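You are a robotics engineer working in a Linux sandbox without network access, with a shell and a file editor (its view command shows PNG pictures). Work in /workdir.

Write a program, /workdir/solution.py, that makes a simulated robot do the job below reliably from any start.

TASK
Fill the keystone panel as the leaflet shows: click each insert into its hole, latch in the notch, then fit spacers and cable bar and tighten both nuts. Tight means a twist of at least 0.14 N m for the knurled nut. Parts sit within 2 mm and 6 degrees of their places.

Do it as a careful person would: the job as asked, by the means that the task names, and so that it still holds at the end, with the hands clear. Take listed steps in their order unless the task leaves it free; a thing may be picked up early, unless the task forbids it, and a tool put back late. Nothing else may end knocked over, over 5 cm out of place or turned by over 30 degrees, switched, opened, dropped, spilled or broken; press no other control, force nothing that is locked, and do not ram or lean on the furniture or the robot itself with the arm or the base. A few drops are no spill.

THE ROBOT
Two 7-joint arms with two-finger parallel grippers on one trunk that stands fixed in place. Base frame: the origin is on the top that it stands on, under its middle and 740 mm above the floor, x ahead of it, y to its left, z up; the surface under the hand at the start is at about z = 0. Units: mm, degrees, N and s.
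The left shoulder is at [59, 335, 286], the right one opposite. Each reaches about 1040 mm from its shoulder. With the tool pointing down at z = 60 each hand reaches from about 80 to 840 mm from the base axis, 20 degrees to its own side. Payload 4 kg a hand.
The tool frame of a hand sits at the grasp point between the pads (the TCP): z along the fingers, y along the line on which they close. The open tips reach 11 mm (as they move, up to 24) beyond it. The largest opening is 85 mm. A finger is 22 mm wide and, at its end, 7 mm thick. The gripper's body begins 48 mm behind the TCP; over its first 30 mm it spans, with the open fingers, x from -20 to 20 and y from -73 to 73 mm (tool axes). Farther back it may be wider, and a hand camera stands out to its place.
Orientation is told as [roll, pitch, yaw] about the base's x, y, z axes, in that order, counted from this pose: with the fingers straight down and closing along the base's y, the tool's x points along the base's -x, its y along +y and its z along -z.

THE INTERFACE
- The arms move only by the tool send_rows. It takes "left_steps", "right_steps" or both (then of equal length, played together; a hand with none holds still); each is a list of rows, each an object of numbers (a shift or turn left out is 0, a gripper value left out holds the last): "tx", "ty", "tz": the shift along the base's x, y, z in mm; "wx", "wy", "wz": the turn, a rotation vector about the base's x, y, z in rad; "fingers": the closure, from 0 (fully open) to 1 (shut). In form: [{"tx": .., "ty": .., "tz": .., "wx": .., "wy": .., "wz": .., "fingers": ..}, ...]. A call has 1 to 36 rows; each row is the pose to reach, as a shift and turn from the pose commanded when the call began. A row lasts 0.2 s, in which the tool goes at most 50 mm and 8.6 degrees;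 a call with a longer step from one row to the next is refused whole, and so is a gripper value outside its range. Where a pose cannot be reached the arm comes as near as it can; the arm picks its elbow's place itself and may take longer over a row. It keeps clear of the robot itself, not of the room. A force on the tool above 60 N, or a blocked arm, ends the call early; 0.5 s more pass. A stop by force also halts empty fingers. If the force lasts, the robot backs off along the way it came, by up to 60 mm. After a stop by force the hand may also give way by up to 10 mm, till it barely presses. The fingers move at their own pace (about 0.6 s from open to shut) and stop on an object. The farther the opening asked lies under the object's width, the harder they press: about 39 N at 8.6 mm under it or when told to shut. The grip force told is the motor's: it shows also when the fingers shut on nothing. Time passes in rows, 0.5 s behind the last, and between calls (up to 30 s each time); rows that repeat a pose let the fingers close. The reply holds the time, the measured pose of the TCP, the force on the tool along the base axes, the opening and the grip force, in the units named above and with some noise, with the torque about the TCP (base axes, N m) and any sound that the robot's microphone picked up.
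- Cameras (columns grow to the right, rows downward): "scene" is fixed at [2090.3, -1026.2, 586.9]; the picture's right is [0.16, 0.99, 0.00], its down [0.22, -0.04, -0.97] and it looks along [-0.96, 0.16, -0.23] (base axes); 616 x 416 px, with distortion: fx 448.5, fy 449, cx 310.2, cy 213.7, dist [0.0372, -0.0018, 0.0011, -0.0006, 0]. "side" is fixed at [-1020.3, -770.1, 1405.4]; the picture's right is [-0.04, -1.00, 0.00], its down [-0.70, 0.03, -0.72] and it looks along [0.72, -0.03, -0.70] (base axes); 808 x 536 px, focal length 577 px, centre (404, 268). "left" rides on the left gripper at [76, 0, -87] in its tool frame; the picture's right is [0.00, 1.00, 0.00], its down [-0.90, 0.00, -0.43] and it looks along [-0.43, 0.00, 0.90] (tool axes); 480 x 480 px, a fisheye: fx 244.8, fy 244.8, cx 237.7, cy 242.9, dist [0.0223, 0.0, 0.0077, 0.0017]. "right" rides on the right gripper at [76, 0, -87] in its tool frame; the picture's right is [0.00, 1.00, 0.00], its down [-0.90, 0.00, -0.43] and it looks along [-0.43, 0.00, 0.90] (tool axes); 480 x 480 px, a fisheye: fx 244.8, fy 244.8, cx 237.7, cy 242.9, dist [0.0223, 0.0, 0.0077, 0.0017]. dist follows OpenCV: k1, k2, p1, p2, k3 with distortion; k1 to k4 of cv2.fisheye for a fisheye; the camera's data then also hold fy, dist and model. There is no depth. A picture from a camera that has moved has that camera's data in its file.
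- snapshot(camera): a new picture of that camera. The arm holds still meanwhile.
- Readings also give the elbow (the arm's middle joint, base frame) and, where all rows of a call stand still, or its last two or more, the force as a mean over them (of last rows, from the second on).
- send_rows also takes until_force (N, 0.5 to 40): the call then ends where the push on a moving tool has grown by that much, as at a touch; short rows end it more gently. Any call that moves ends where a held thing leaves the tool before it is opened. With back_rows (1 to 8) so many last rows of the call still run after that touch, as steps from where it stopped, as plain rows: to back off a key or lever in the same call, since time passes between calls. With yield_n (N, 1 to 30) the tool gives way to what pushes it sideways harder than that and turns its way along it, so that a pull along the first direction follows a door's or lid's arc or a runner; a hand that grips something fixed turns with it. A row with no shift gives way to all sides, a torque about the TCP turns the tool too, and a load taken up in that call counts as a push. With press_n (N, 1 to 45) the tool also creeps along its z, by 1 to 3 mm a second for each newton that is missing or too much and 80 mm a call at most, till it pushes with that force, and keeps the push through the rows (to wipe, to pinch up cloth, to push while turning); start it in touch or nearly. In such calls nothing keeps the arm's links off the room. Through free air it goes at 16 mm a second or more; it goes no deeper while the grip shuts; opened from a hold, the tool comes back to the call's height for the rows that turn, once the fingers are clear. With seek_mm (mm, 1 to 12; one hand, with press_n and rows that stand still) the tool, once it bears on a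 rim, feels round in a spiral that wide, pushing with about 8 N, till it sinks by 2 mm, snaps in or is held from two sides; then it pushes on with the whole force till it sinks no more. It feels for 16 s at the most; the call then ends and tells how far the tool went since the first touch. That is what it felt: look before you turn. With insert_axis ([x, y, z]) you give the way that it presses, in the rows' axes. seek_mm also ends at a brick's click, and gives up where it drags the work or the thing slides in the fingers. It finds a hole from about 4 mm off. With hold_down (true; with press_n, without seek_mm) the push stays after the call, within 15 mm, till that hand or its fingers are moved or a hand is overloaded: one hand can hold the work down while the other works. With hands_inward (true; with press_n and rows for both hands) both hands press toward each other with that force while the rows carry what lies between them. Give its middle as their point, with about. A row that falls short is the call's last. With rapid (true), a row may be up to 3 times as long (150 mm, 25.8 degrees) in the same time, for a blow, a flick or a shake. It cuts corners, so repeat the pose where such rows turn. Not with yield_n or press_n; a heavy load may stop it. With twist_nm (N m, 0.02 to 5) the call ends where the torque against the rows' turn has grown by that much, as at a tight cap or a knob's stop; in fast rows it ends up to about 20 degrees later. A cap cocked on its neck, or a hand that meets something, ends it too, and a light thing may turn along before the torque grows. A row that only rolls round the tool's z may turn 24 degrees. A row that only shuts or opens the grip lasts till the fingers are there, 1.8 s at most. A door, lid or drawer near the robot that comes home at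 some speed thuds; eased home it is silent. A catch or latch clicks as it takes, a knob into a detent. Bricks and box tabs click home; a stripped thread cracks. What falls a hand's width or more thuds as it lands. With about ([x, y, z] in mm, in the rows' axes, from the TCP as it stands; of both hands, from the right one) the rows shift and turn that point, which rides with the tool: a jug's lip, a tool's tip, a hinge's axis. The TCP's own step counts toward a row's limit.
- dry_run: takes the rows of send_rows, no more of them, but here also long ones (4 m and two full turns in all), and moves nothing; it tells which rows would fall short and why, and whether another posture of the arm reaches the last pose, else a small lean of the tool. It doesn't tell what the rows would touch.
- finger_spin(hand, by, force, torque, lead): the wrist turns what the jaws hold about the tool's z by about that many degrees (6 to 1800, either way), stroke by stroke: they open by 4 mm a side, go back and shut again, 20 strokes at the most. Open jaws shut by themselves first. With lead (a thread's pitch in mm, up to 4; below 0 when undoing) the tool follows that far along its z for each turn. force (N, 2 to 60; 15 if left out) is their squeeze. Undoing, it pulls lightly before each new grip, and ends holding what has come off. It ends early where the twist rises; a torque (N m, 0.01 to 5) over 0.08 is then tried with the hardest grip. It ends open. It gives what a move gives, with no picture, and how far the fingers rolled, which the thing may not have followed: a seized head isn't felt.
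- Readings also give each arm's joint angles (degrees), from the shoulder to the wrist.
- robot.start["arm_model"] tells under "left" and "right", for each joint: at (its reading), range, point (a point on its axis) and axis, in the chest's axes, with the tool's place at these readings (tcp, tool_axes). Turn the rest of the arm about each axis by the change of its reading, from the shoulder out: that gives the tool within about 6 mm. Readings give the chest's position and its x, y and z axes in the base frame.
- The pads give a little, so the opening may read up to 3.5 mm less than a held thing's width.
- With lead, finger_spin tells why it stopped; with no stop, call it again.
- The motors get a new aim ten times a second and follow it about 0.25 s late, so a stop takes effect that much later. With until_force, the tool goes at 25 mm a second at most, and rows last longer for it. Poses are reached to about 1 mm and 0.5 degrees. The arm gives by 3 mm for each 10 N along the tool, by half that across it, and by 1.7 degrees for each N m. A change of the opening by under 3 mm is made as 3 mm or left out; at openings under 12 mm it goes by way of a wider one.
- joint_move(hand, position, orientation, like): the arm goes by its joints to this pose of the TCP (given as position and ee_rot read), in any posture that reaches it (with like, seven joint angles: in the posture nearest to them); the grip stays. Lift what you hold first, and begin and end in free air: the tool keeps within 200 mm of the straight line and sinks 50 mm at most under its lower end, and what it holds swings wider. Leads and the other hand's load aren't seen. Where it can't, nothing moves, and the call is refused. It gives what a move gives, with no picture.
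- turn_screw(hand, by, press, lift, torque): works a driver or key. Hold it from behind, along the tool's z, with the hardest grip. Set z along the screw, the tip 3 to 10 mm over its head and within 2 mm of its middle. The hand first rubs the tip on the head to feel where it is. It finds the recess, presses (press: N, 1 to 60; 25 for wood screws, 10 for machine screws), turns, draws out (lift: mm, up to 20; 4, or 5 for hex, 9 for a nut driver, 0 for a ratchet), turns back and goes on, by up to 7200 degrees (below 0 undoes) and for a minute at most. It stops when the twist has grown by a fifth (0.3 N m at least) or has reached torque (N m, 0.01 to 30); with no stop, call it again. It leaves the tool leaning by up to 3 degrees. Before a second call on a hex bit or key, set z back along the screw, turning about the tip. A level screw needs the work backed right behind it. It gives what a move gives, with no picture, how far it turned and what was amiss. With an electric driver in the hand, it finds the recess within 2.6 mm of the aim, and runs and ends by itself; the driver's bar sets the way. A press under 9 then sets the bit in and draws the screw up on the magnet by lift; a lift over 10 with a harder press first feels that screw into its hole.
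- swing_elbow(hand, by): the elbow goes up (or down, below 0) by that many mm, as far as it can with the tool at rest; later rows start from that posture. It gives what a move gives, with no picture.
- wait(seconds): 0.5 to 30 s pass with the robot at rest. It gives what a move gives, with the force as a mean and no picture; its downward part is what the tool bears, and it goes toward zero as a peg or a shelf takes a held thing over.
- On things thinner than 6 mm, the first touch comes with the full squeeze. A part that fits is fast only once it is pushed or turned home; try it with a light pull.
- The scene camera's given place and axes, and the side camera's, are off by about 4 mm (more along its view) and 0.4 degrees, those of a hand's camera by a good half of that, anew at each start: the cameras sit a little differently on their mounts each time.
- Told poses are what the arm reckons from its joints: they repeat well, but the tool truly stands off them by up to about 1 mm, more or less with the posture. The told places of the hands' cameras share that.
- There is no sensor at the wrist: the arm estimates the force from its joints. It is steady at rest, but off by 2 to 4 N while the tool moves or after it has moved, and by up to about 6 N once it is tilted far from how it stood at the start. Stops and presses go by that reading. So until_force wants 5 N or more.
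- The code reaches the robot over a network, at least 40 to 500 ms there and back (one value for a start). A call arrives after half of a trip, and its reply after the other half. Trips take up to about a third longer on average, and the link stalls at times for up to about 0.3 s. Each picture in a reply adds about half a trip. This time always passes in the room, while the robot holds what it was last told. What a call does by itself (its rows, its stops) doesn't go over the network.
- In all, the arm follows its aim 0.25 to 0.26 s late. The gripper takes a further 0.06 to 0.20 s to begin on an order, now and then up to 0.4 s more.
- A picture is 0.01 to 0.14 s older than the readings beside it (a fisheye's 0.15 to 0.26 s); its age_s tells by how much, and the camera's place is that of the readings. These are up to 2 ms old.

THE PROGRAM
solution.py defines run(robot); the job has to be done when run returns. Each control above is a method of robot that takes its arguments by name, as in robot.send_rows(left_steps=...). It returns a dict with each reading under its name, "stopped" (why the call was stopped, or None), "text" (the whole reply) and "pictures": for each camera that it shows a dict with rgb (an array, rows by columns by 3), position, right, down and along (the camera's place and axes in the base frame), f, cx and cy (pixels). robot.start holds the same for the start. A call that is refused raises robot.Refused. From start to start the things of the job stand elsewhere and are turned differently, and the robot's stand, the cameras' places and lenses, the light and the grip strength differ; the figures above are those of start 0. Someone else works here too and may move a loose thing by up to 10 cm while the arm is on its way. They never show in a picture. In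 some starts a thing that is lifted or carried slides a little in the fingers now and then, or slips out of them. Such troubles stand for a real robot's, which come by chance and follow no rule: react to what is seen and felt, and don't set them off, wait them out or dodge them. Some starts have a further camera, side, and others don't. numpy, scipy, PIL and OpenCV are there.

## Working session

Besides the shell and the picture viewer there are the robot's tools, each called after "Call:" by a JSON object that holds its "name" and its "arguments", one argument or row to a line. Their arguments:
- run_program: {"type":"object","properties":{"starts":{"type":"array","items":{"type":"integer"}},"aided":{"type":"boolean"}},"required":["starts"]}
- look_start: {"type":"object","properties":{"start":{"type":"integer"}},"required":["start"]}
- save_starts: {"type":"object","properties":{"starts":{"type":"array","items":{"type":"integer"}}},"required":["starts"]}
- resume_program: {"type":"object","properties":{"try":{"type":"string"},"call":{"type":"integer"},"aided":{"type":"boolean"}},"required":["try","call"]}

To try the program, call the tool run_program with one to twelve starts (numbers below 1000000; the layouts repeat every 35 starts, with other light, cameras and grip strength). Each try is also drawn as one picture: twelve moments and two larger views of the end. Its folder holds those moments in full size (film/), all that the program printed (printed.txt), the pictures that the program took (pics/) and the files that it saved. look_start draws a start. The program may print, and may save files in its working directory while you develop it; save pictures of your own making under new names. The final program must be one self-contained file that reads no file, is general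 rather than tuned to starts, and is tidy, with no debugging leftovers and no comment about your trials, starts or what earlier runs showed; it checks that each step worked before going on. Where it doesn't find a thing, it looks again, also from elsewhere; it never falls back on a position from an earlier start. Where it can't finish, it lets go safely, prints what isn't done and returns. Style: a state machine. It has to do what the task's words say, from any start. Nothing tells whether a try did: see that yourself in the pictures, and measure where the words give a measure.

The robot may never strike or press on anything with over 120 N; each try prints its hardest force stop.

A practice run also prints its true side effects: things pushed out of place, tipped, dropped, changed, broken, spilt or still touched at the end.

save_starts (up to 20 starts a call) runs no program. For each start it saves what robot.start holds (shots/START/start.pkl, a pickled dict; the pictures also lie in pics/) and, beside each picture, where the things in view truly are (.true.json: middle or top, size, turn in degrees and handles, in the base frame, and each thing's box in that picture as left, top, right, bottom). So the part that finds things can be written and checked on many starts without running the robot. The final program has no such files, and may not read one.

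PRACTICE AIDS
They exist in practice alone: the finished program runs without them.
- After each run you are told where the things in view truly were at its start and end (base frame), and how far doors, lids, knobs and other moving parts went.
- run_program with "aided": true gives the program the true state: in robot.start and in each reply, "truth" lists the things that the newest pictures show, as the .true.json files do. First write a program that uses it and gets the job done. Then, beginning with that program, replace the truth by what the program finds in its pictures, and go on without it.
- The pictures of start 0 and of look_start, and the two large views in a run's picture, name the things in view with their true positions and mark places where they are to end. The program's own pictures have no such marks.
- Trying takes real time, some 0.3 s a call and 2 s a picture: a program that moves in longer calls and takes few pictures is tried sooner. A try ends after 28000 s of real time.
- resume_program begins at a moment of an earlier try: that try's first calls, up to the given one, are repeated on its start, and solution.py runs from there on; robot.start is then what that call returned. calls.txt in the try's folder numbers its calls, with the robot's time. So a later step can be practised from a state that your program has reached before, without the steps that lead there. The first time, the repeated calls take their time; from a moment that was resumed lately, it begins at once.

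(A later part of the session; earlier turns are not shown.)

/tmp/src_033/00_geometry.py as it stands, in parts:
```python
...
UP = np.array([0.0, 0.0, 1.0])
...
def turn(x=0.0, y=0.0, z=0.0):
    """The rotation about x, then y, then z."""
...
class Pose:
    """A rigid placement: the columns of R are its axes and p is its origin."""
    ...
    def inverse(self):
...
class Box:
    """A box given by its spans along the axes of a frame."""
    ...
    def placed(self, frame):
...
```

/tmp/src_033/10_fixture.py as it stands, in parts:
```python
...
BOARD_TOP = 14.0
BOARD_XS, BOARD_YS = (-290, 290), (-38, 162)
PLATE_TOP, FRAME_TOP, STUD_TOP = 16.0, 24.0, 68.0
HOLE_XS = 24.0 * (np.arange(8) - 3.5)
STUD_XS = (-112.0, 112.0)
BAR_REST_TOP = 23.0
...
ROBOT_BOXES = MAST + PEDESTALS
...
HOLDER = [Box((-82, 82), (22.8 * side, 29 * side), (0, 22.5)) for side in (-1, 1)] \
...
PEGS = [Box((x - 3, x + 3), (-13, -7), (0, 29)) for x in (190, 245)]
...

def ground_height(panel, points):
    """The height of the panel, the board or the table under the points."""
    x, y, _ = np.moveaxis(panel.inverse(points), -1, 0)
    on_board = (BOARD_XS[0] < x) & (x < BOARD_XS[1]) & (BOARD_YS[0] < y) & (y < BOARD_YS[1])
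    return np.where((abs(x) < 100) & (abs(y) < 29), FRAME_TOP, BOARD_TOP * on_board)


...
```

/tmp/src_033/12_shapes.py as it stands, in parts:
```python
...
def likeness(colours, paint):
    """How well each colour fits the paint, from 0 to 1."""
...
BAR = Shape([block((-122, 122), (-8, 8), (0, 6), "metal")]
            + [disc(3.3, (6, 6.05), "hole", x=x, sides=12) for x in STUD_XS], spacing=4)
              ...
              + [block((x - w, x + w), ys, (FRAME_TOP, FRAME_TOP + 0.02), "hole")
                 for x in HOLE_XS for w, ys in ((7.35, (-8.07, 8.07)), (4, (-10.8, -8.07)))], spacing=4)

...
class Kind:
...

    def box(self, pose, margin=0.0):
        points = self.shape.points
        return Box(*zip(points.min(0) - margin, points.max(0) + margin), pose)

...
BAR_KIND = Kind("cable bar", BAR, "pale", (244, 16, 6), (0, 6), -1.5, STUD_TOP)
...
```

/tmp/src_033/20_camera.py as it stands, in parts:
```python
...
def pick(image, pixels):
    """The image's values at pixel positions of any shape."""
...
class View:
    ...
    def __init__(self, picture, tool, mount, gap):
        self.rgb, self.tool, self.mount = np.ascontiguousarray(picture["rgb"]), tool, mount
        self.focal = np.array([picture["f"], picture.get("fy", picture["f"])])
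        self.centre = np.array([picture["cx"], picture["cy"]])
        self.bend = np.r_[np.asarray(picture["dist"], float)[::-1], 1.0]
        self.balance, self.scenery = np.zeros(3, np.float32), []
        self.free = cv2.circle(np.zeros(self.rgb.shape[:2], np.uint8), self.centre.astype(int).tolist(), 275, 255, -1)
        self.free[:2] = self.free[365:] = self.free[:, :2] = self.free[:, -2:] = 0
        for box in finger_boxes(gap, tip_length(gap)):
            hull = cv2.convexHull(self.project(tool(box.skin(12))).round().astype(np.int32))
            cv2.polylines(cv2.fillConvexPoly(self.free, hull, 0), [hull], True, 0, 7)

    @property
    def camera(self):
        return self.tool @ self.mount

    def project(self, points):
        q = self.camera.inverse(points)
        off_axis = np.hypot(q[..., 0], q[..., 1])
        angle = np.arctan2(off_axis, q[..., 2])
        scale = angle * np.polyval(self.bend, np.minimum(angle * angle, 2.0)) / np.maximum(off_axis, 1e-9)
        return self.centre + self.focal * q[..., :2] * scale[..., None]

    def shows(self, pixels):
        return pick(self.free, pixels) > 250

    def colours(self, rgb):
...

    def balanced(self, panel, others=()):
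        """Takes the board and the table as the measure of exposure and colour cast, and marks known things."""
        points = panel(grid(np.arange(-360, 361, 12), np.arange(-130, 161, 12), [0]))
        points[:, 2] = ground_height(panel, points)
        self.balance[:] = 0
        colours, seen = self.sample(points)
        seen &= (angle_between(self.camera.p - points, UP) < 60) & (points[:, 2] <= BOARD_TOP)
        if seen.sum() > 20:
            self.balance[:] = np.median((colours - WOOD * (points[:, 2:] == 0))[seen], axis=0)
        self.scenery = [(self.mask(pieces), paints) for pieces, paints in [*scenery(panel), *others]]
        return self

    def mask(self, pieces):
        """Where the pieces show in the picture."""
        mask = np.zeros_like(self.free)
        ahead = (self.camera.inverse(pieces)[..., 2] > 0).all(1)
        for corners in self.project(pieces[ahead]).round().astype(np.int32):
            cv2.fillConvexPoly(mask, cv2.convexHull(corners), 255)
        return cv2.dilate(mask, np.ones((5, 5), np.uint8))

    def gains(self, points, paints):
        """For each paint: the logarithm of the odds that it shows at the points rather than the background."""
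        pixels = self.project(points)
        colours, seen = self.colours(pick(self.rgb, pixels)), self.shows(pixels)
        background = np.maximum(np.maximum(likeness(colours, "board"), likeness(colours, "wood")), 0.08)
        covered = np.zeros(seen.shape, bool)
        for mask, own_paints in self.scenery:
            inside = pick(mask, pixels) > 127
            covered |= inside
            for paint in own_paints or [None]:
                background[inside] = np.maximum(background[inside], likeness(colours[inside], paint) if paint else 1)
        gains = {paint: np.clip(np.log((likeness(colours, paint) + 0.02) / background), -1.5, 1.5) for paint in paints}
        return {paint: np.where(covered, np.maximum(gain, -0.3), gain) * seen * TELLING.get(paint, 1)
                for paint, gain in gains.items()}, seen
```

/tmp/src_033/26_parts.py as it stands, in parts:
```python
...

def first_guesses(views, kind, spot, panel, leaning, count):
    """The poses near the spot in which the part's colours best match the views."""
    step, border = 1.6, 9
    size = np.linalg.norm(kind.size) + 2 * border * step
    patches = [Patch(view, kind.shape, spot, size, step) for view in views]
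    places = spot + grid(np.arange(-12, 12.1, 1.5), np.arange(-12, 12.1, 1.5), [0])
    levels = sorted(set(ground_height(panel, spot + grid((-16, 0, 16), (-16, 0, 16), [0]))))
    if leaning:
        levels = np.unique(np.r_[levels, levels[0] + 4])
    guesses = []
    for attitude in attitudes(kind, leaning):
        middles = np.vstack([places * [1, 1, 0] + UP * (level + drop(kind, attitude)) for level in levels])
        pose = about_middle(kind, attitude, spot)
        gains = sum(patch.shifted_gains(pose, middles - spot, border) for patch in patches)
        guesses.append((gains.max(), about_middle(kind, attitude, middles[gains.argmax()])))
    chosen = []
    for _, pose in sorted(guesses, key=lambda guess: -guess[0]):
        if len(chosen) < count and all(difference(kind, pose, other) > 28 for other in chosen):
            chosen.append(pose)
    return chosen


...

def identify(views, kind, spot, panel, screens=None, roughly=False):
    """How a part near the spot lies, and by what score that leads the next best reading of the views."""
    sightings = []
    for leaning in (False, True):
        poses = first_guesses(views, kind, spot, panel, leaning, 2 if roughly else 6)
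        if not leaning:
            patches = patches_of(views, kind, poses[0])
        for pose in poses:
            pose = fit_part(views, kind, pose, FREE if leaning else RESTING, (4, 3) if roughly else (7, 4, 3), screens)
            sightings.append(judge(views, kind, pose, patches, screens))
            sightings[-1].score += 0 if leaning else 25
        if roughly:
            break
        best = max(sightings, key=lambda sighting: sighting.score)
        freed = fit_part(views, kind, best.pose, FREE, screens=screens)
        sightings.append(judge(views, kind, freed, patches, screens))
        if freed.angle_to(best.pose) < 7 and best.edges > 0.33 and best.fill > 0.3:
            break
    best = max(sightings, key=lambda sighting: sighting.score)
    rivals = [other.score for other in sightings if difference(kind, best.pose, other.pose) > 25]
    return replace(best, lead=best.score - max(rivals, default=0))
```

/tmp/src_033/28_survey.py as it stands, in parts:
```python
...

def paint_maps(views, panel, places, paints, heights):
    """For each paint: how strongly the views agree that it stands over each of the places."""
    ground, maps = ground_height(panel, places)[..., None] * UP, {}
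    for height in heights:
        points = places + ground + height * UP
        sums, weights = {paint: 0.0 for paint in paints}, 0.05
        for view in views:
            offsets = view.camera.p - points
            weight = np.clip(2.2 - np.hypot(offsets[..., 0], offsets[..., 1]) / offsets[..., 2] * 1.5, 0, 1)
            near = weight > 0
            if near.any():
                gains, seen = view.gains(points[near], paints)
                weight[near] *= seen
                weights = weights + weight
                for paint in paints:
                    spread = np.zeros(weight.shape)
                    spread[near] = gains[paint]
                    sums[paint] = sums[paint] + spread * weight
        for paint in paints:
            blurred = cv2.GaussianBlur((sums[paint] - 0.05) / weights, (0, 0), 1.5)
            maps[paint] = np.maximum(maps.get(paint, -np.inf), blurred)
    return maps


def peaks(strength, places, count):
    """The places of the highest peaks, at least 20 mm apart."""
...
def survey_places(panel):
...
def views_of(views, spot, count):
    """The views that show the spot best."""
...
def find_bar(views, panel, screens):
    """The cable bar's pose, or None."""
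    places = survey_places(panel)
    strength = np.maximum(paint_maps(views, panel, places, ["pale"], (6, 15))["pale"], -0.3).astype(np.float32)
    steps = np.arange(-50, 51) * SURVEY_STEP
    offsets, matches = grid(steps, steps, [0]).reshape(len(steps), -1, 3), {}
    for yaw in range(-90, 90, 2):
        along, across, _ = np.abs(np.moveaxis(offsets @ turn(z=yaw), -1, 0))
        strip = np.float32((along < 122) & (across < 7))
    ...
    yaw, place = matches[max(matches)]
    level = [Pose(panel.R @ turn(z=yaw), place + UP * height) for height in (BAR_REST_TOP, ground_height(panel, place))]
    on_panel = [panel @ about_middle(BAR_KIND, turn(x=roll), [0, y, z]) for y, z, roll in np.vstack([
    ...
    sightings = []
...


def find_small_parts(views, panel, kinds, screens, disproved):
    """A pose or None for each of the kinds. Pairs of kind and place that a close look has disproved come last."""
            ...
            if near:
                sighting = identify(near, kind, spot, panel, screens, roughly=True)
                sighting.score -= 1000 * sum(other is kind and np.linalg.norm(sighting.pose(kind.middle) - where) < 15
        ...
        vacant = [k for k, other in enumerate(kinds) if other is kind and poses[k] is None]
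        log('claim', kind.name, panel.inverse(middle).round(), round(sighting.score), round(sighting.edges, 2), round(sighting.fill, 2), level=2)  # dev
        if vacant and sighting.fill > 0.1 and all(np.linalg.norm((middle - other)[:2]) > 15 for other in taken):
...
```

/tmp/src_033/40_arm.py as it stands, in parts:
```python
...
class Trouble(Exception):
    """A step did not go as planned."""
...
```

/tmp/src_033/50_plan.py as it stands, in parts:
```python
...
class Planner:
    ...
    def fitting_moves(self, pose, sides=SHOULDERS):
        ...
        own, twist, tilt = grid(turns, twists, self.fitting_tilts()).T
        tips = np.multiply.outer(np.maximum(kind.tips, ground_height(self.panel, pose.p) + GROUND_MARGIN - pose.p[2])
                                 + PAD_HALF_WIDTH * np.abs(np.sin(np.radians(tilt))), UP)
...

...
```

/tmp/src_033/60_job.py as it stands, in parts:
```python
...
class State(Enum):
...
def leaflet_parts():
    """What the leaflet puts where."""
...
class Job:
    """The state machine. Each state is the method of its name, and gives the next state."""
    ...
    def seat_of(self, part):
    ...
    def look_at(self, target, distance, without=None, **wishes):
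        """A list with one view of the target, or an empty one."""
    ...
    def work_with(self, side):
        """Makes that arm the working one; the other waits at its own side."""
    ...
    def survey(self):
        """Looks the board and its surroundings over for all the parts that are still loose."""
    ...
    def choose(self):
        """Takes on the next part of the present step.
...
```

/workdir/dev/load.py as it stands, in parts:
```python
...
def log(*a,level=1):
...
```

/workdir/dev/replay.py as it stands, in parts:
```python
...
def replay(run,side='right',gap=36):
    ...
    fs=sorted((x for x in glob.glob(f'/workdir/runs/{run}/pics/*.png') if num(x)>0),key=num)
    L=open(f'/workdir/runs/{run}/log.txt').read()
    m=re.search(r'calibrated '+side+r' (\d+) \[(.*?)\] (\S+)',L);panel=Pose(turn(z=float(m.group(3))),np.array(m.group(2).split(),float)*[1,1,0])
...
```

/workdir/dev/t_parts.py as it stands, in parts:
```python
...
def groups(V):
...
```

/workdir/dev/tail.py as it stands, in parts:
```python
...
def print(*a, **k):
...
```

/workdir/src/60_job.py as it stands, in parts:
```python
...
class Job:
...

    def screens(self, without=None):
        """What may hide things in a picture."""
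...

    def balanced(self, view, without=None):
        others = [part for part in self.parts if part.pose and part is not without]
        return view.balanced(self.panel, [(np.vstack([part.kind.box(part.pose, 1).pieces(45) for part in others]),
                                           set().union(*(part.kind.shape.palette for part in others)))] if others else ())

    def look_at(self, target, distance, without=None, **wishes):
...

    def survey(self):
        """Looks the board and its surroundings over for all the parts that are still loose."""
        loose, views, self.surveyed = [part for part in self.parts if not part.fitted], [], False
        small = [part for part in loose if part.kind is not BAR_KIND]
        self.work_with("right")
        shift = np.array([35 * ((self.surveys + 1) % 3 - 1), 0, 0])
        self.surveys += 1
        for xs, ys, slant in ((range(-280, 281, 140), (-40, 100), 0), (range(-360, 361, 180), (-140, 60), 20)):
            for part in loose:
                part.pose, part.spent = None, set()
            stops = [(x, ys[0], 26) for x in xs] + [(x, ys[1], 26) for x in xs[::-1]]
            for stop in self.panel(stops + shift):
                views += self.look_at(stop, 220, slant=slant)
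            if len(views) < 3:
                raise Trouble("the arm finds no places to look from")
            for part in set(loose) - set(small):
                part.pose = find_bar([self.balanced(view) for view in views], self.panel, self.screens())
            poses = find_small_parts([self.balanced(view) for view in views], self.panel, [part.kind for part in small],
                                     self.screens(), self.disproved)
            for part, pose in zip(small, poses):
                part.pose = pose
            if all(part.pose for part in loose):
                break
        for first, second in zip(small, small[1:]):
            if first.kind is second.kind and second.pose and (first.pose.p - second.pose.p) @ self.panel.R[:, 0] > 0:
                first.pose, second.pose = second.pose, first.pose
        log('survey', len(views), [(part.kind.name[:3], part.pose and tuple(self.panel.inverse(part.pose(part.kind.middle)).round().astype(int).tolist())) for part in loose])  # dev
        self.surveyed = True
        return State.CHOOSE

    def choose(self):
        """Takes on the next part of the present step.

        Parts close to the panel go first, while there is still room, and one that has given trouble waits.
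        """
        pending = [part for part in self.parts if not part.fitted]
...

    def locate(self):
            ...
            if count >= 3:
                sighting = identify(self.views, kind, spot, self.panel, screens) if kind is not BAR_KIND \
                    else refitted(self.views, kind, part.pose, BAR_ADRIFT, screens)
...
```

```bash
cd /workdir && python - <<'E'
import re
def sub(f,a,b,n=1):
    s=open(f).read(); assert s.count(a)>=1,(f,a); open(f,'w').write(s.replace(a,b) if n==0 else s.replace(a,b,n))
f='src/10_fixture.py'
s=open(f).read()
i=s.index('def ground_height')
s=s[:i]+'''class Ground:
    """What loose parts may lie on: the table, the board, the panel and the boxes of what is fitted to it."""

    def __init__(self, panel, fitted=()):
        self.panel, self.fitted = panel, fitted

    def height(self, points):
        x, y, _ = np.moveaxis(self.panel.inverse(points), -1, 0)
        on_board = (BOARD_XS[0] < x) & (x < BOARD_XS[1]) & (BOARD_YS[0] < y) & (y < BOARD_YS[1])
        heights = np.where((abs(x) < 100) & (abs(y) < 29), FRAME_TOP, BOARD_TOP * on_board)
        for box in self.fitted:
            over = (np.abs(box.pose.inverse(points)[..., :2]) < box.half[:2] + 2).all(-1)
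            heights = np.maximum(heights, over * round(box.pose.p[2] + box.half[2]))
        return heights


def scenery(panel, parts):
    """What may be taken for a part in a picture, from the back to the front: pieces with their paints.

    None stands for any paint. The parts are the known ones, as boxes with their paints.
    """
    def border(zs):
        return [Box((x - 0.3, x + 0.3), BOARD_YS, zs) for x in BOARD_XS] \\
            + [Box(BOARD_XS, (y - 0.3, y + 0.3), zs) for y in BOARD_YS]

    def pieces(boxes):
        return np.vstack([box.placed(panel).pieces(45) for box in boxes])

    sheet = Box((-265, 235), (0, 1), (0, 300), Pose(turn(x=-27), (0, 172, 0)))
    holes = [Box((x - w, x + w), ys, (FRAME_TOP - 0.1, FRAME_TOP)) for x in HOLE_XS for w, ys in HOLE_OUTLINE]
    bright, grey = ("pale", "metal"), ("black", "pale", "metal")
    return [(np.vstack([box.pieces(80) for box in ROBOT_BOXES]), grey), (pieces([sheet]), [None]),
            (pieces(border((0, 11))), ["black"]), (pieces(border((11, BOARD_TOP))), bright), (pieces(PEGS), grey),
            (pieces([PLATE]), ["black"]), (pieces(HOLDER), ["orange"]), (pieces([ROW]), bright),
            (pieces(holes), ["black", "hole"])] \\
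        + [(box.pieces(45), paints) for box, paints in sorted(parts, key=lambda part: part[0].pose.p[2])] \\
        + [(pieces(STUDS), grey)]
'''
s=s.replace('''PANEL = [Box((-127, 127), (-22, 22), (0, PLATE_TOP)), Box((-100, 100), (-19, 15.2), (0, FRAME_TOP))] \\
    + [Box((x - 2.5, x + 2.5), (-2.5, 2.5), (0, STUD_TOP)) for x in STUD_XS]
''','''PLATE = Box((-127, 127), (-22, 22), (BOARD_TOP, PLATE_TOP))
ROW = Box((-100, 100), (-19, 15.2), (PLATE_TOP, FRAME_TOP))
STUDS = [Box((x - 2.5, x + 2.5), (-2.5, 2.5), (PLATE_TOP, STUD_TOP)) for x in STUD_XS]
PANEL = [PLATE, ROW] + STUDS
''')
s=s.replace('''STUD_XS =''','''HOLE_OUTLINE = ((7.35, (-8.07, 8.07)), (4, (-10.8, -8.07)))     # half the width and the ys of a hole and its notch
STUD_XS =''')
open(f,'w').write(s)
sub('src/12_shapes.py','''for x in HOLE_XS for w, ys in ((7.35, (-8.07, 8.07)), (4, (-10.8, -8.07)))], spacing=4)''','''for x in HOLE_XS for w, ys in HOLE_OUTLINE], spacing=4)''')
f='src/20_camera.py'
sub(f,'np.zeros(3, np.float32), []','np.zeros(3, np.float32), {}')
sub(f,'def balanced(self, panel, others=()):','def balanced(self, panel, parts=()):')
sub(f,'ground_height(panel, points)','Ground(panel).height(points)')
sub(f,'''        self.scenery = [(self.mask(pieces), paints) for pieces, paints in [*scenery(panel), *others]]
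''','''        self.scenery, square = {}, np.ones((5, 5), np.uint8)
        for pieces, paints in scenery(panel, parts):
            mask = self.mask(pieces)
            beside, near = ~cv2.erode(mask, square), cv2.dilate(mask, square)
            self.scenery = {paint: behind & beside for paint, behind in self.scenery.items()}
            self.scenery |= {paint: self.scenery.get(paint, 0) | near for paint in paints}
''')
sub(f,'        return cv2.dilate(mask, np.ones((5, 5), np.uint8))','        return mask')
sub(f,'''        for mask, own_paints in self.scenery:
            inside = pick(mask, pixels) > 127
            covered |= inside
            for paint in own_paints or [None]:
                background[inside] = np.maximum(background[inside], likeness(colours[inside], paint) if paint else 1)
''','''        for paint, mask in self.scenery.items():
            inside = pick(mask, pixels) > 127
            covered |= inside
            background[inside] = np.maximum(background[inside], likeness(colours[inside], paint) if paint else 1)
''')
f='src/26_parts.py'
sub(f,'def first_guesses(views, kind, spot, panel,','def first_guesses(views, kind, spot, ground,')
sub(f,'ground_height(panel, spot','ground.height(spot')
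sub(f,'def identify(views, kind, spot, panel,','def identify(views, kind, spot, ground,')
sub(f,'first_guesses(views, kind, spot, panel,','first_guesses(views, kind, spot, ground,')
f='src/28_survey.py'
sub(f,'def paint_maps(views, panel,','def paint_maps(views, ground,')
sub(f,'''    ground, maps = ground_height(panel, places)[..., None] * UP, {}''','''    places, maps = places + ground.height(places)[..., None] * UP, {}''')
sub(f,'points = places + ground + height * UP','points = places + height * UP')
sub(f,'''    places = survey_places(panel)
    strength = np.maximum(paint_maps(views, panel,''','''    places, ground = survey_places(panel), Ground(panel)
    strength = np.maximum(paint_maps(views, ground,''')
sub(f,'ground_height(panel, place)','ground.height(place)',0)
sub(f,'def find_small_parts(views, panel,','def find_small_parts(views, ground,')
sub(f,'''    places = survey_places(panel)
    paints =''','''    places = survey_places(ground.panel)
    paints =''')
sub(f,'paint_maps(views, panel,','paint_maps(views, ground,',0)
sub(f,'identify(near, kind, spot, panel,','identify(near, kind, spot, ground,')
sub(f,"log('claim', kind.name, panel.inverse","log('claim', kind.name, ground.panel.inverse")
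sub('src/50_plan.py','ground_height(self.panel, ','Ground(self.panel).height(')
f='src/60_job.py'
sub(f,'''        others = [part for part in self.parts if part.pose and part is not without]
        return view.balanced(self.panel, [(np.vstack([part.kind.box(part.pose, 1).pieces(45) for part in others]),
                                           set().union(*(part.kind.shape.palette for part in others)))] if others else ())
''','''        return view.balanced(self.panel, [(part.kind.box(part.pose, 1), part.kind.paints)
                                          for part in self.parts if part.pose and part is not without])
''')
sub(f,'''    def screens(self, without=None):''','''    @property
    def ground(self):
        return Ground(self.panel, [part.kind.box(part.pose) for part in self.parts if part.fitted])

    def screens(self, without=None):''')
sub(f,'identify(self.views, kind, spot, self.panel, screens)','identify(self.views, kind, spot, self.ground, screens)')
s=open(f).read()
i=s.index('    def survey(self):'); j=s.index('    def choose(self):')
s=s[:i]+'''    def survey(self):
        """Looks the board and its surroundings over for all the parts that are still loose."""
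        loose, views, self.surveyed = [part for part in self.parts if not part.fitted], [], False
        self.work_with("right")
        shift = np.array([35 * ((self.surveys + 1) % 3 - 1), 0, 0])
        self.surveys += 1
        for xs, ys, slant in ((range(-280, 281, 140), (-40, 100), 0), (range(-360, 361, 180), (-140, 60), 20)):
            for part in loose:
                part.pose, part.spent = None, set()
            stops = [(x, ys[0], 26) for x in xs] + [(x, ys[1], 26) for x in xs[::-1]]
            for stop in self.panel(stops + shift):
                views += self.look_at(stop, 220, slant=slant)
            if len(views) < 3:
                raise Trouble("the arm finds no places to look from")
            self.search(views, loose)
            if all(part.pose for part in loose):
                break
        log('survey', len(views), [(part.kind.name[:3], part.pose and tuple(self.panel.inverse(part.pose(part.kind.middle)).round().astype(int).tolist())) for part in loose])  # dev
        self.surveyed = True
        return State.CHOOSE

    def search(self, views, loose):
        """Finds the loose parts in the views. Of two alike, each is meant for the seat on its own side."""
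        small = [part for part in loose if part.kind is not BAR_KIND]
        for part in set(loose) - set(small):
            part.pose = find_bar([self.balanced(view) for view in views], self.panel, self.screens())
        poses = find_small_parts([self.balanced(view) for view in views], self.ground, [part.kind for part in small],
                                 self.screens(), self.disproved)
        for part, pose in zip(small, poses):
            part.pose = pose
        for first, second in zip(small, small[1:]):
            if first.kind is second.kind and second.pose and (first.pose.p - second.pose.p) @ self.panel.R[:, 0] > 0:
                first.pose, second.pose = second.pose, first.pose

'''+s[j:]
open(f,'w').write(s)
sub('src/12_shapes.py','''    def box(self, pose, margin=0.0):''','''    @property
    def paints(self):
        """The paints that it shows in a picture; the bar's holes are too small to count."""
        return {"metal", "pale"} if self.shape is BAR else self.shape.palette

    def box(self, pose, margin=0.0):''')
E
grep -n "Ground\|ground_height" src/50_plan.py; cat dev/load.py
cat > dev/t_survey.py <<'E'
"""python dev/t_survey.py TRY [survey indices]: repeats the searches of a try offline; prints what differs from its log"""
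import sys,ast,time
exec(open('/workdir/dev/replay.py').read())
run=sys.argv[1]; only=[int(a) for a in sys.argv[2:]]
VERB=bool(only)
if VERB: log=lambda *a,**k: print('     ',*a) if a[0]=='claim' and a[1].split()[-1]!='jack' else None
view,P,sc=replay(run)
L=open(f'/workdir/runs/{run}/log.txt').read().split('\n')
job=Job.__new__(Job); job.panel=P; job.parts=leaflet_parts(); job.disproved=[]
k=-1; cur=None
for n,l in enumerate(L):
    m=re.match(r'([A-Z_]+) (.*?) ?call \d+ pic (\d+)',l)
    if m:
        if m.group(1)=='CHOOSE' and cur and cur[0]=='CHECK':
            p=min((p for p in job.parts if p.kind.name==cur[1] and not p.fitted),key=lambda p:abs(p.seat[0]-cx)); p.fitted=True
        cur=m.groups()
    m=re.match(r'\s+check \[(.*?)\]',l)
    if m: cx=float(m.group(1).split()[0])
    m=re.match(r'\s+survey (\d+) (.*)',l)
    if m:
        k+=1
        if only and k not in only: continue
        if not only and k>14: break
        last=int(re.search(r'pic (\d+)',next(x for x in L[n:] if re.match('[A-Z]',x))).group(1)); N=int(m.group(1))
        old=ast.literal_eval(m.group(2))
        truth=ast.literal_eval(L[n+1].split('UNSEEN')[1].strip()) if 'UNSEEN' in L[n+1] else []
        loose=[p for p in job.parts if not p.fitted]
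        if len(loose)!=len(old): print(run,k,'skip'); continue
        for count in sorted({min(N,10),N}):
            for p in job.parts: p.pose=job.seat_of(p) if p.fitted else None
            t=time.process_time()
            job.search([view(i) for i in range(last-N+1,last-N+1+count)],loose)
            if all(p.pose for p in loose): break
        new=[(p.kind.name[:3],p.pose and tuple(P.inverse(p.pose(p.kind.middle)).round().astype(int).tolist())) for p in loose]
        same=lambda a,b: a[0]==b[0] and (a[1] is None and b[1] is None or a[1] and b[1] and np.linalg.norm(np.subtract(a[1],b[1]))<8)
        gone=[a for a in old if not any(same(a,b) for b in new)]; came=[b for b in new if not any(same(a,b) for a in old)]
        if gone or came or truth: print(run[-3:],k,N,count,'old',gone,'new',came,'true',[(t[0][:4],t[1]) for t in truth],flush=True)
print(run[-3:],'surveys',k+1)
E
nproc; for s in 153 155 157 158 159 160; do OMP_NUM_THREADS=1 timeout 570 python dev/t_survey.py 033_start$s > /tmp/s_$s.txt 2>&1 & done; wait; cat /tmp/s_1*.txt | cut -c1-200
```

```text
141:        tips = np.multiply.outer(np.maximum(kind.tips, Ground(self.panel).height(pose.p) + GROUND_MARGIN - pose.p[2])
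import pickle,glob,time,sys,os,numpy as np,cv2
def source(pat='0123'):
    return ''.join(open(f).read() for f in sorted(glob.glob('/workdir/src/*.py')) if os.path.basename(f)[0] in pat)
LEVEL=1
def log(*a,level=1):
    if level<=LEVEL: print(*a)
exec(compile(source('0123456789'),'solution','exec'))
def mkview(d,mount=CAMERA_MOUNT):
    pic=dict(rgb=cv2.imdecode(d['rgb'],1),f=d['focal'][0],fy=d['focal'][1],cx=d['centre'][0],cy=d['centre'][1],dist=d['bend'][:4][::-1])
    v=View(pic,Pose(d['R'],d['p']),mount,d['gap']);v.info=d;v.tag=d['tag'];return v
def load(run):
    D=pickle.load(open(run+'/data.pkl','rb'))
    pn=[t for t in D['things'] if t['name']=='keystone panel'][0]
    return [mkview(d) for d in D['views']],D['things'],Pose(turn(z=pn['yaw']),[*pn['centre'][:2],0])
RUNS=sorted(glob.glob('/workdir/runs/015_start*'),key=lambda s:int(s.split('start')[1]))
def sheet(ims,n,name='m'):
    h=max(i.shape[0] for i in ims);w=max(i.shape[1] for i in ims)
    ims=[np.pad(i if i.ndim==3 else np.dstack([i]*3),((0,h-i.shape[0]+2),(0,w-i.shape[1]+2),(0,0))) for i in ims]
    while len(ims)%n: ims.append(np.zeros_like(ims[0]))
    cv2.imwrite(f'/workdir/pics/{name}.png',np.vstack([np.hstack(ims[i:i+n]) for i in range(0,len(ims),n)])[...,::-1].astype(np.uint8))
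def label(im,t,c=(255,255,0),y=12):
    im=np.ascontiguousarray(im);cv2.putText(im,str(t),(2,y),0,.4,c,1,cv2.LINE_AA);return im
def crop(v,target,mm=70,n=140):
    a=unit(target-v.camera.p);r=unit(v.camera.R[:,0]-a*(v.camera.R[:,0]@a));d=np.cross(a,r)
    s=(np.arange(n)-n/2)*mm/n
    uv=v.project(target+s[None,:,None]*r+s[:,None,None]*d).astype(np.float32)
    return cv2.remap(v.rgb,uv[...,0],uv[...,1],cv2.INTER_CUBIC)
np.set_printoptions(precision=2,suppress=True,linewidth=200)
def loadc(run):
    V,T,P=load(run);c=pickle.load(open('/workdir/dev/cal.pkl','rb'))[run]
    m,q=Pose(c[0],c[1]),Pose(c[2],c[3])
    for v in V: v.mount=m;v.balanced(q)
    return V,T,q
def overlay(v,shape,pose,target=None,mm=60,n=180,screens=None,dots=True):
    target=pose(shape.points.mean(0)) if target is None else target
    im=crop(v,target,mm,n);eye=v.camera.p
    a=unit(target-eye);r=unit(v.camera.R[:,0]-a*(v.camera.R[:,0]@a));d=np.cross(a,r);L=np.linalg.norm(target-eye)
    pts,_,_,w=shape.outline(pose,eye);q=pts-eye;q=q*(L/(q@a))[:,None]
    uv=np.c_[q@r,q@d]*n/mm+n/2
    for (x,y),ww in zip(uv,w):
        if dots: cv2.circle(im,(int(x*16),int(y*16)),10,(0,255,255) if ww>.5 else (255,0,255),-1,cv2.LINE_AA,4)
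    return im
2
bar [  0. 136.  27.] 0.0 0.5 0.99
bar [  1. 136.  27.] 0.0 0.54 1.09
bar [  0. 136.  27.] 0.0 0.52 1.2
bar [  0. 136.  28.] 0.0 0.42 0.93
bar [ -1. 135.  32.] 11.0 0.49 0.86
bar [  0. 136.  28.] 0.0 0.51 1.1
bar [  1. 135.  28.] 1.0 0.52 1.19
153 5 20 10 old [('coa', None)] new [('coa', (8, -1, 33))] true [('coax', [7.0, -1.0, 32.0])]
bar [  0. 136.  27.] 0.0 0.45 0.95
153 6 20 10 old [('coa', None)] new [('coa', (8, -1, 32))] true [('coax', [7.0, -1.0, 32.0])]
bar [  0. 137.  26.] 0.0 0.55 1.13
153 7 20 10 old [('coa', None)] new [('coa', (7, 0, 32))] true [('coax', [7.0, -1.0, 32.0])]
bar [  0. 136.  27.] 0.0 0.46 1.11
153 8 20 10 old [('coa', None)] new [('coa', (8, -1, 33))] true [('coax', [8.0, -1.0, 32.0])]
bar [  1. 136.  28.] 0.0 0.49 0.97
153 9 20 10 old [('coa', None)] new [('coa', (8, -1, 33))] true [('coax', [8.0, -1.0, 32.0])]
bar [  1. 136.  27.] 0.0 0.54 1.1
153 10 20 10 old [('coa', None)] new [('coa', (7, -1, 33))] true [('coax', [7.0, -1.0, 32.0])]
bar [  0. 137.  26.] 0.0 0.55 1.18
153 11 20 10 old [('coa', None)] new [('coa', (8, 0, 36))] true [('coax', [8.0, -0.0, 32.0])]
bar [  0. 136.  27.] 0.0 0.51 1.06
153 12 20 10 old [('coa', None)] new [('coa', (8, 0, 32))] true [('coax', [8.0, -0.0, 32.0])]
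bar [  1. 136.  27.] 0.0 0.53 1.1
153 13 20 10 old [('coa', None)] new [('coa', (8, 0, 32))] true [('coax', [8.0, -0.0, 32.0])]
bar [  0. 137.  27.] 0.0 0.52 1.16
153 14 20 10 old [('coa', None)] new [('coa', (7, 0, 36))] true [('coax', [8.0, -0.0, 32.0])]
153 surveys 16
bar [  0. 136.  26.] 0.0 0.49 0.91
bar [  0. 136.  26.] 0.0 0.57 1.1
bar [  0. 136.  26.] 0.0 0.58 1.19
bar [  1. 136.  26.] 0.0 0.49 0.9
bar [  0. 136.  26.] 0.0 0.57 1.12
bar [  0. 136.  26.] 0.0 0.57 1.19
bar [  1. 137.  24.] 0.0 0.47 0.92
155 6 20 10 old [('coa', None)] new [('coa', (36, 5, 31))] true [('coax', [36.0, 4.0, 30.0])]
bar [  1. 136.  26.] 0.0 0.58 1.14
155 7 20 10 old [('coa', None)] new [('coa', (37, 6, 32))] true [('coax', [35.0, 4.0, 30.0])]
bar [  0. 137.  26.] 1.0 0.67 1.29
155 8 20 10 old [('coa', None)] new [('coa', (36, 3, 32))] true [('coax', [36.0, 4.0, 30.0])]
bar [  0. 137.  25.] 1.0 0.65 1.24
bar [ -0. 137.  26.] 1.0 0.61 1.42
155 9 20 20 old [('coa', None)] new [('coa', (35, 3, 31))] true [('coax', [35.0, 3.0, 31.0])]
bar [  1. 137.  25.] 0.0 0.58 1.13
155 10 20 10 old [('coa', None)] new [('coa', (35, 3, 32))] true [('coax', [35.0, 3.0, 31.0])]
bar [  1. 137.  25.] 0.0 0.58 1.2
155 11 20 10 old [('coa', None)] new [('coa', (36, 4, 31))] true [('coax', [36.0, 3.0, 30.0])]
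bar [  0. 137.  26.] 1.0 0.64 1.22
bar [  0. 137.  26.] 1.0 0.61 1.42
155 12 20 20 old [('coa', None)] new [('coa', (37, 4, 31))] true [('coax', [36.0, 4.0, 30.0])]
bar [  0. 137.  26.] 1.0 0.68 1.19
155 13 20 10 old [('coa', None)] new [('coa', (36, 4, 32))] true [('coax', [36.0, 4.0, 30.0])]
bar [  0. 137.  26.] 1.0 0.67 1.28
155 14 20 10 old [('coa', None)] new [('coa', (38, 3, 35))] true [('coax', [36.0, 4.0, 31.0])]
155 surveys 16
bar [  0. 136.  27.] 0.0 0.46 1.03
bar [  0. 137.  26.] 0.0 0.54 1.15
bar [  0. 136.  26.] 0.0 0.53 1.08
bar [  0. 137.  27.] 0.0 0.47 1.01
bar [  0. 137.  26.] 0.0 0.56 1.15
bar [  0. 136.  26.] 0.0 0.53 1.08
bar [  0. 136.  27.] 0.0 0.46 1.04
bar [  0. 136.  26.] 0.0 0.55 1.15
bar [  1. 137.  26.] 0.0 0.5 1.11
bar [  1. 137.  25.] 0.0 0.47 0.99
bar [ -0. 137.  24.] 1.0 0.57 1.19
bar [ 1. 28. 26.] 0.0 0.65 1.29
bar [-54.  29.  25.] 0.0 0.56 1.29
bar [-50.  54.  22.] 2.0 0.55 1.33
157 14 10 10 old [('nut', (-53, 21, 23))] new [('nut', (-80, 7, 70))] true [('knur', [-81.0, 7.0, 70.0])]
157 surveys 16
bar [  0. 136.  24.] 0.0 0.5 1.02
bar [ -0. 137.  26.] 0.0 0.58 1.16
bar [ -0. 136.  26.] 0.0 0.55 1.06
bar [  1. 137.  24.] 0.0 0.49 0.98
bar [ -1. 136.  27.] 0.0 0.56 0.76
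158 4 10 10 old [('bla', (-299, -3, 12))] new [('bla', (-309, -3, 8))] true [('blan', [-310.0, -3.0, 9.0])]
bar [ -1. 136.  26.] 0.0 0.52 1.03
bar [ -2. 136.  31.] 1.0 0.5 0.94
bar [ -0. 137.  25.] 1.0 0.6 1.19
bar [  0. 136.  27.] 0.0 0.56 1.05
bar [ -2. 135.  31.] 1.0 0.49 0.95
bar [ -0. 137.  25.] 1.0 0.62 1.21
bar [ 0. 27. 27.] 0.0 0.66 1.25
bar [36. 29. 25.] 0.0 0.56 1.29
bar [33. 48. 23.] 2.0 0.58 1.24
bar [29. 64. 16.] 0.0 0.48 1.21
158 surveys 16
bar [  0. 136.  27.] 0.0 0.43 0.96
bar [ -0. 136.  27.] 0.0 0.52 0.79
bar [ -0. 136.  27.] 0.0 0.52 1.17
bar [  1. 137.  24.] 0.0 0.4 0.89
bar [ -1. 137.  30.] 27.0 0.45 0.88
bar [ -0. 136.  27.] 0.0 0.52 0.8
bar [  0. 136.  27.] 0.0 0.51 1.2
159 5 10 10 old [('spa', (-241, -216, 7))] new [('spa', (-243, -171, 7))] true [('bar ', [311.0, 137.0, 6.0])]
bar [ -0. 136.  27.] 0.0 0.43 0.92
bar [ -0. 137.  25.] 1.0 0.6 1.15
bar [  0. 136.  26.] 0.0 0.57 1.24
bar [ -0. 137.  29.] 1.0 0.43 0.92
bar [ -0. 137.  26.] 1.0 0.61 1.14
159 10 20 10 old [('nut', (269, 4, 21)), ('nut', (278, -97, 7))] new [('nut', (-230, -204, 9)), ('nut', (-228, -222, 9))] true []
bar [ 0. 43. 18.] 0.0 0.58 1.44
bar [-55.  43.  19.] 0.0 0.47 1.36
159 12 10 10 old [] new [] true [('knur', [278.0, -97.0, 8.0])]
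bar [-55.  58.  19.] 0.0 0.49 1.36
159 surveys 16
bar [  0. 137.  26.] 0.0 0.56 1.02
bar [  0. 136.  25.] 0.0 0.6 1.12
bar [  1. 136.  26.] 0.0 0.57 1.05
bar [  0. 136.  26.] 0.0 0.57 1.02
bar [  0. 137.  25.] 0.0 0.59 1.1
bar [  1. 136.  26.] 0.0 0.57 1.02
bar [  0. 136.  26.] 0.0 0.56 1.0
bar [  0. 137.  26.] 0.0 0.58 1.06
bar [  1. 136.  26.] 0.0 0.57 1.01
bar [  0. 136.  26.] 0.0 0.56 0.98
bar [  0. 137.  26.] 0.0 0.6 0.76
bar [ 6. 36. 18.] 0.0 0.45 1.06
bar [-2. 38. 17.] 0.0 0.61 1.01
160 12 10 10 old [] new [] true [('knur', [208.0, -49.0, 8.0])]
bar [-40.  40.  17.] 0.0 0.59 1.24
bar [-36.  69.  17.] 0.0 0.61 1.2
160 surveys 16
```

```bash
cd /workdir && sed -i 's/^if VERB: log=.*/log=lambda *a,**k: print("     ",*a) if VERB and a[0]=="claim" and a[1].split()[-1]!="jack" else None/' dev/t_survey.py && python dev/t_survey.py 033_start159 10 | cut -c1-150; python dev/t_survey.py 033_start157 15 16 17 18 19 | cut -c1-150; grep -n "SURVEY" runs/033_start159/log.txt | sed -n 11p | cut -c1-60; sed -i 's/if not only and k>14: break/if not only and k>int(os.environ.get("K",14)): break/' dev/t_survey.py
```

```text
      claim spacer [108.  40.  22.] 1221 0.64 1.47
      claim spacer [-236. -202.    7.] 837 0.01 1.39
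      claim spacer [-233. -212.    7.] 824 0.01 1.37
      claim spacer [-249. -170.    7.] 557 0.02 0.94
      claim nut [110.  38.  23.] 454 0.26 0.96
      claim spacer [-234. -210.    7.] 331 0.01 0.52
      claim nut [-230. -204.    9.] 206 0.01 0.65
      claim nut [-228. -222.    9.] 181 0.01 0.56
      claim nut [-234. -209.    9.] 88 0.01 0.2
      claim nut [-254. -164.    9.] 40 0.01 0.04
159 10 20 10 old [('nut', (269, 4, 21)), ('nut', (278, -97, 7))] new [('nut', (-230, -204, 9)), ('nut', (-228, -222, 9))] true []
159 surveys 20
      claim nut [337.  89.   8.] 735 0.68 0.93
      claim nut [-81.   7.  70.] 651 0.63 0.75
      claim nut [-67.  19.  33.] 221 0.22 0.22
      claim nut [-19. -35.  33.] 127 0.14 0.06
      claim nut [ 54. -30.   9.] 122 0.15 0.02
157 15 10 10 old [('nut', (-67, 18, 33))] new [('nut', (-81, 7, 70))] true [('knur', [-81.0, 7.0, 70.0])]
      claim nut [337.  89.   7.] 743 0.66 1.0
      claim nut [-81.   7.  70.] 612 0.61 0.68
      claim nut [ 55. -32.  23.] 209 0.27 0.09
      claim nut [-17. -34.  23.] 110 0.12 0.05
      claim nut [-32. -35.  33.] 105 0.11 0.04
157 16 20 10 old [('nut', None)] new [('nut', (-81, 7, 70))] true [('knur', [-81.0, 7.0, 70.0])]
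      claim nut [-108.   85.   21.] 647 0.54 0.92
      claim nut [21. 15. 32.] 109 0.19 -0.08
      claim nut [ 64. 137.  23.] 76 0.1 -0.03
      claim nut [ 51. -29.   9.] 220 0.29 0.08
      claim nut [-36. -30.   9.] 168 0.24 0.0
      claim nut [62. 18. 33.] 152 0.2 0.01
      claim nut [-29. -34.  23.] 119 0.12 0.08
      claim nut [114.   0.  72.] 517 0.55 0.48
      claim nut [ 41. -30.   9.] 185 0.26 0.02
      claim nut [ 46. -30.   9.] 182 0.25 0.03
157 18 20 20 old [('nut', None)] new [('nut', (114, 0, 72))] true [('knur', [112.0, -2.0, 74.0])]
      claim nut [ 38. -30.   9.] 252 0.32 0.13
      claim nut [ -4. -31.   9.] 251 0.34 0.08
      claim nut [-36. -29.   9.] 218 0.3 0.04
      claim nut [ 62. -32.  23.] 199 0.24 0.11
157 19 10 10 old [] new [] true [('knur', [112.0, -2.0, 74.0])]
157 surveys 20
781:SURVEY spacer call 1525 pic 311 t 1975.8 cpu 163 right J
```

```bash
cd /workdir && python - <<'E'
def sub(f,a,b,n=1):
    s=open(f).read(); assert s.count(a)>=1,(f,a); open(f,'w').write(s.replace(a,b) if n==0 else s.replace(a,b,n))
sub('src/26_parts.py','''        guesses.append((gains.max(),''','''        gains[middles[:, 2] < ground.height(middles)] = -np.inf
        guesses.append((gains.max(),''')
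f='src/28_survey.py'
s=open(f).read()
i=s.index('def find_small_parts')
s=s[:i]+'''def claims_for(views, ground, kind, spots, count, screens):
    """Yields up to that many sightings of the kind at the spots, leaving out those that look nothing like it."""
    for spot in spots:
        near = views_of(views, spot, 4)
        sighting = identify(near, kind, spot, ground, screens, roughly=True) if near and count else None
        if sighting: log('claim', kind.name, ground.panel.inverse(sighting.pose(kind.middle)).round(), round(sighting.score), round(sighting.edges, 2), round(sighting.fill, 2), level=2)  # dev
        if sighting and sighting.fill > 0.1 and sighting.edges > 0.1:
            count -= 1
            yield sighting


def find_small_parts(views, ground, kinds, screens, disproved):
    """A sighting or None for each of the kinds. Pairs of kind and place that a close look has disproved come last."""
    places = survey_places(ground.panel)
    paints = {kind.paint for kind in kinds}
    maps = paint_maps(views, ground, places, paints - {"pale"}, [12]) \\
        | paint_maps(views, ground, places, paints & {"pale"}, (8, 15, 28))
    claims = []
    for kind in set(kinds):
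        count = sum(other.paint == kind.paint for other in kinds) + {"pale": 3, "black": 2}.get(kind.paint, 1)
        spots = [place + UP * (ground.height(place) + 10) for place in peaks(maps[kind.paint], places, count + 8)]
        for sighting in claims_for(views, ground, kind, spots, count, screens):
            sighting.score -= 1000 * sum(other is kind and np.linalg.norm(sighting.pose(kind.middle) - where) < 15
                                         for other, where in disproved)
            claims.append((kind, sighting))
    found, taken = [None] * len(kinds), []
    for kind, sighting in sorted(claims, key=lambda claim: -claim[1].score):
        middle = sighting.pose(kind.middle)
        vacant = [k for k, other in enumerate(kinds) if other is kind and found[k] is None]
        if vacant and all(np.linalg.norm((middle - other)[:2]) > 15 for other in taken):
            found[vacant[0]] = sighting
            taken.append(middle)
    log('found', [(k.name, round(s.score), round(s.edges, 2), round(s.fill, 2)) for k, s in zip(kinds, found) if s], level=2)  # dev
    return found
'''
open(f,'w').write(s)
f='src/60_job.py'
sub(f,'''        poses = find_small_parts(''','''        found = find_small_parts(''')
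sub(f,'''        for part, pose in zip(small, poses):
            part.pose = pose
''','''        for part, sighting in zip(small, found):
            part.pose = sighting and sighting.pose
''')
sub(f,'''                first.pose, second.pose = second.pose, first.pose
''','''                first.pose, second.pose = second.pose, first.pose
        return all(part.pose for part in loose) and all(sighting.score > 300 for sighting in found)
''')
sub(f,'''            self.search(views, loose)
            if all(part.pose for part in loose):
''','''            if self.search(views, loose):
''')
sub(f,'''Finds the loose parts in the views. Of two alike, each is meant for the seat on its own side."""''','''Finds the loose parts in the views, and tells whether that leaves no doubt.

        Of two alike, each is meant for the seat on its own side.
        """''')
f='dev/t_survey.py'
sub(f,'''            job.search([view(i) for i in range(last-N+1,last-N+1+count)],loose)
            if all(p.pose for p in loose): break''','''            if job.search([view(i) for i in range(last-N+1,last-N+1+count)],loose): break
        print('F',run[-3:],k,round(time.process_time()-t),FOUND[0],file=sys.stderr)''')
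sub(f,'''view,P,sc=''','''FOUND=[0]; _l=log
def log(*a,**k):
    if a[0]=='found': FOUND[0]=a[1]
    _l(*a,**k)
view,P,sc=''')
E
cat > /tmp/all_s.sh <<'E'
cd /workdir
ls -d runs/021_start* runs/033_start* | xargs -n1 basename | K=21 OMP_NUM_THREADS=1 xargs -P2 -I{} sh -c 'python dev/t_survey.py {} > /tmp/s_{}.txt 2>/tmp/f_{}.txt'
E
rm /tmp/s_*.txt; bash /tmp/all_s.sh; cat /tmp/s_0*.txt | grep -v "coa" | cut -c1-200
```

```text
Still running in the background as job /tmp/bash_jobs.1000/04889e18c86e (pid 7793).
```

```bash
cd /workdir; cat /tmp/s_0*.txt | grep -v "coa\|surveys" | cut -c1-200; grep -c "" /tmp/f_0*.txt | head -0; grep -h -v "^F" /tmp/f_0*.txt | head; python - <<'E'
import glob,ast,re,numpy as np,collections
D=collections.defaultdict(list);T=[]
for f in glob.glob('/tmp/f_0*.txt'):
    for l in open(f):
        m=re.match(r'F (\d+) (\d+) (\d+) (.*)',l)
        if m:
            T.append(int(m.group(3)))
            for n,s,e,fl in ast.literal_eval(re.sub(r'np\.float\d+\((.*?)\)',r'\1',m.group(4))): D[n.split()[-1]].append((s,e,fl,m.group(1),m.group(2)))
print('time',np.percentile(T,[50,90,100]))
for n,v in D.items(): print(n,len(v),sorted(v)[:5],'min e',sorted(x[1] for x in v)[:4])
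E
```

```text
116 0 10 10 old [('pur', (-297, -1, 22))] new [('pur', (-299, -2, 13))] true []
119 3 10 10 old [('bla', (-163, 142, 8))] new [('bla', (-151, 139, 26))] true []
157 14 10 10 old [('nut', (-53, 21, 23))] new [('nut', (-80, 7, 70))] true [('knur', [-81.0, 7.0, 70.0])]
157 15 10 10 old [('nut', (-67, 18, 33))] new [('nut', (-81, 7, 70))] true [('knur', [-81.0, 7.0, 70.0])]
157 16 20 10 old [('nut', None)] new [('nut', (-81, 7, 70))] true [('knur', [-81.0, 7.0, 70.0])]
157 18 20 20 old [('nut', None)] new [('nut', (114, 0, 72))] true [('knur', [112.0, -2.0, 74.0])]
157 19 10 10 old [('nut', (37, -29, 9))] new [('nut', (116, 2, 71))] true [('knur', [112.0, -2.0, 74.0])]
158 4 10 10 old [('bla', (-299, -3, 12))] new [('bla', (-309, -3, 8))] true [('blan', [-310.0, -3.0, 9.0])]
159 5 10 10 old [('spa', (-241, -216, 7))] new [('spa', (311, 138, 8))] true [('bar ', [311.0, 137.0, 6.0])]
159 12 10 10 old [('nut', (-2, -200, 9))] new [('nut', None)] true [('knur', [278.0, -97.0, 8.0])]
159 16 10 10 old [('nut', (-228, -204, 9))] new [('nut', (149, -17, 25))] true [('knur', [149.0, -18.0, 24.0])]
160 12 10 10 old [] new [] true [('knur', [208.0, -49.0, 8.0])]
time [ 8. 14. 23.]
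jack 379 [(772, 0.37, 0.73, '153', '7'), (825, 0.44, 0.86, '119', '0'), (845, 0.55, 0.76, '160', '5'), (943, 0.31, 1.04, '109', '1'), (965, 0.38, 0.85, '119', '2')] min e [0.3, 0.31, 0.31, 0.32]
coupler 88 [(357, 0.37, 0.17, '155', '14'), (361, 0.23, 0.31, '155', '7'), (365, 0.32, 0.23, '155', '8'), (369, 0.39, 0.17, '155', '12'), (370, 0.4, 0.19, '153', '14')] min e [0.23, 0.29, 0.32, 0.37]
insert 93 [(231, 0.25, 0.12, '117', '3'), (340, 0.26, 0.32, '117', '5'), (350, 0.2, 0.42, '117', '4'), (351, 0.27, 0.33, '117', '2'), (366, 0.19, 0.47, '109', '4')] min e [0.19, 0.19, 0.2, 0.22]
spacer 248 [(457, 0.42, 0.41, '111', '0'), (570, 0.52, 0.56, '157', '4'), (598, 0.51, 0.64, '157', '1'), (643, 0.53, 0.7, '155', '1'), (655, 0.47, 0.85, '119', '3')] min e [0.42, 0.42, 0.42, 0.45]
nut 304 [(205, 0.19, 0.22, '157', '19'), (392, 0.31, 0.63, '111', '0'), (401, 0.33, 0.62, '111', '1'), (413, 0.23, 0.92, '157', '8'), (418, 0.24, 0.92, '157', '2')] min e [0.19, 0.23, 0.23, 0.24]
```

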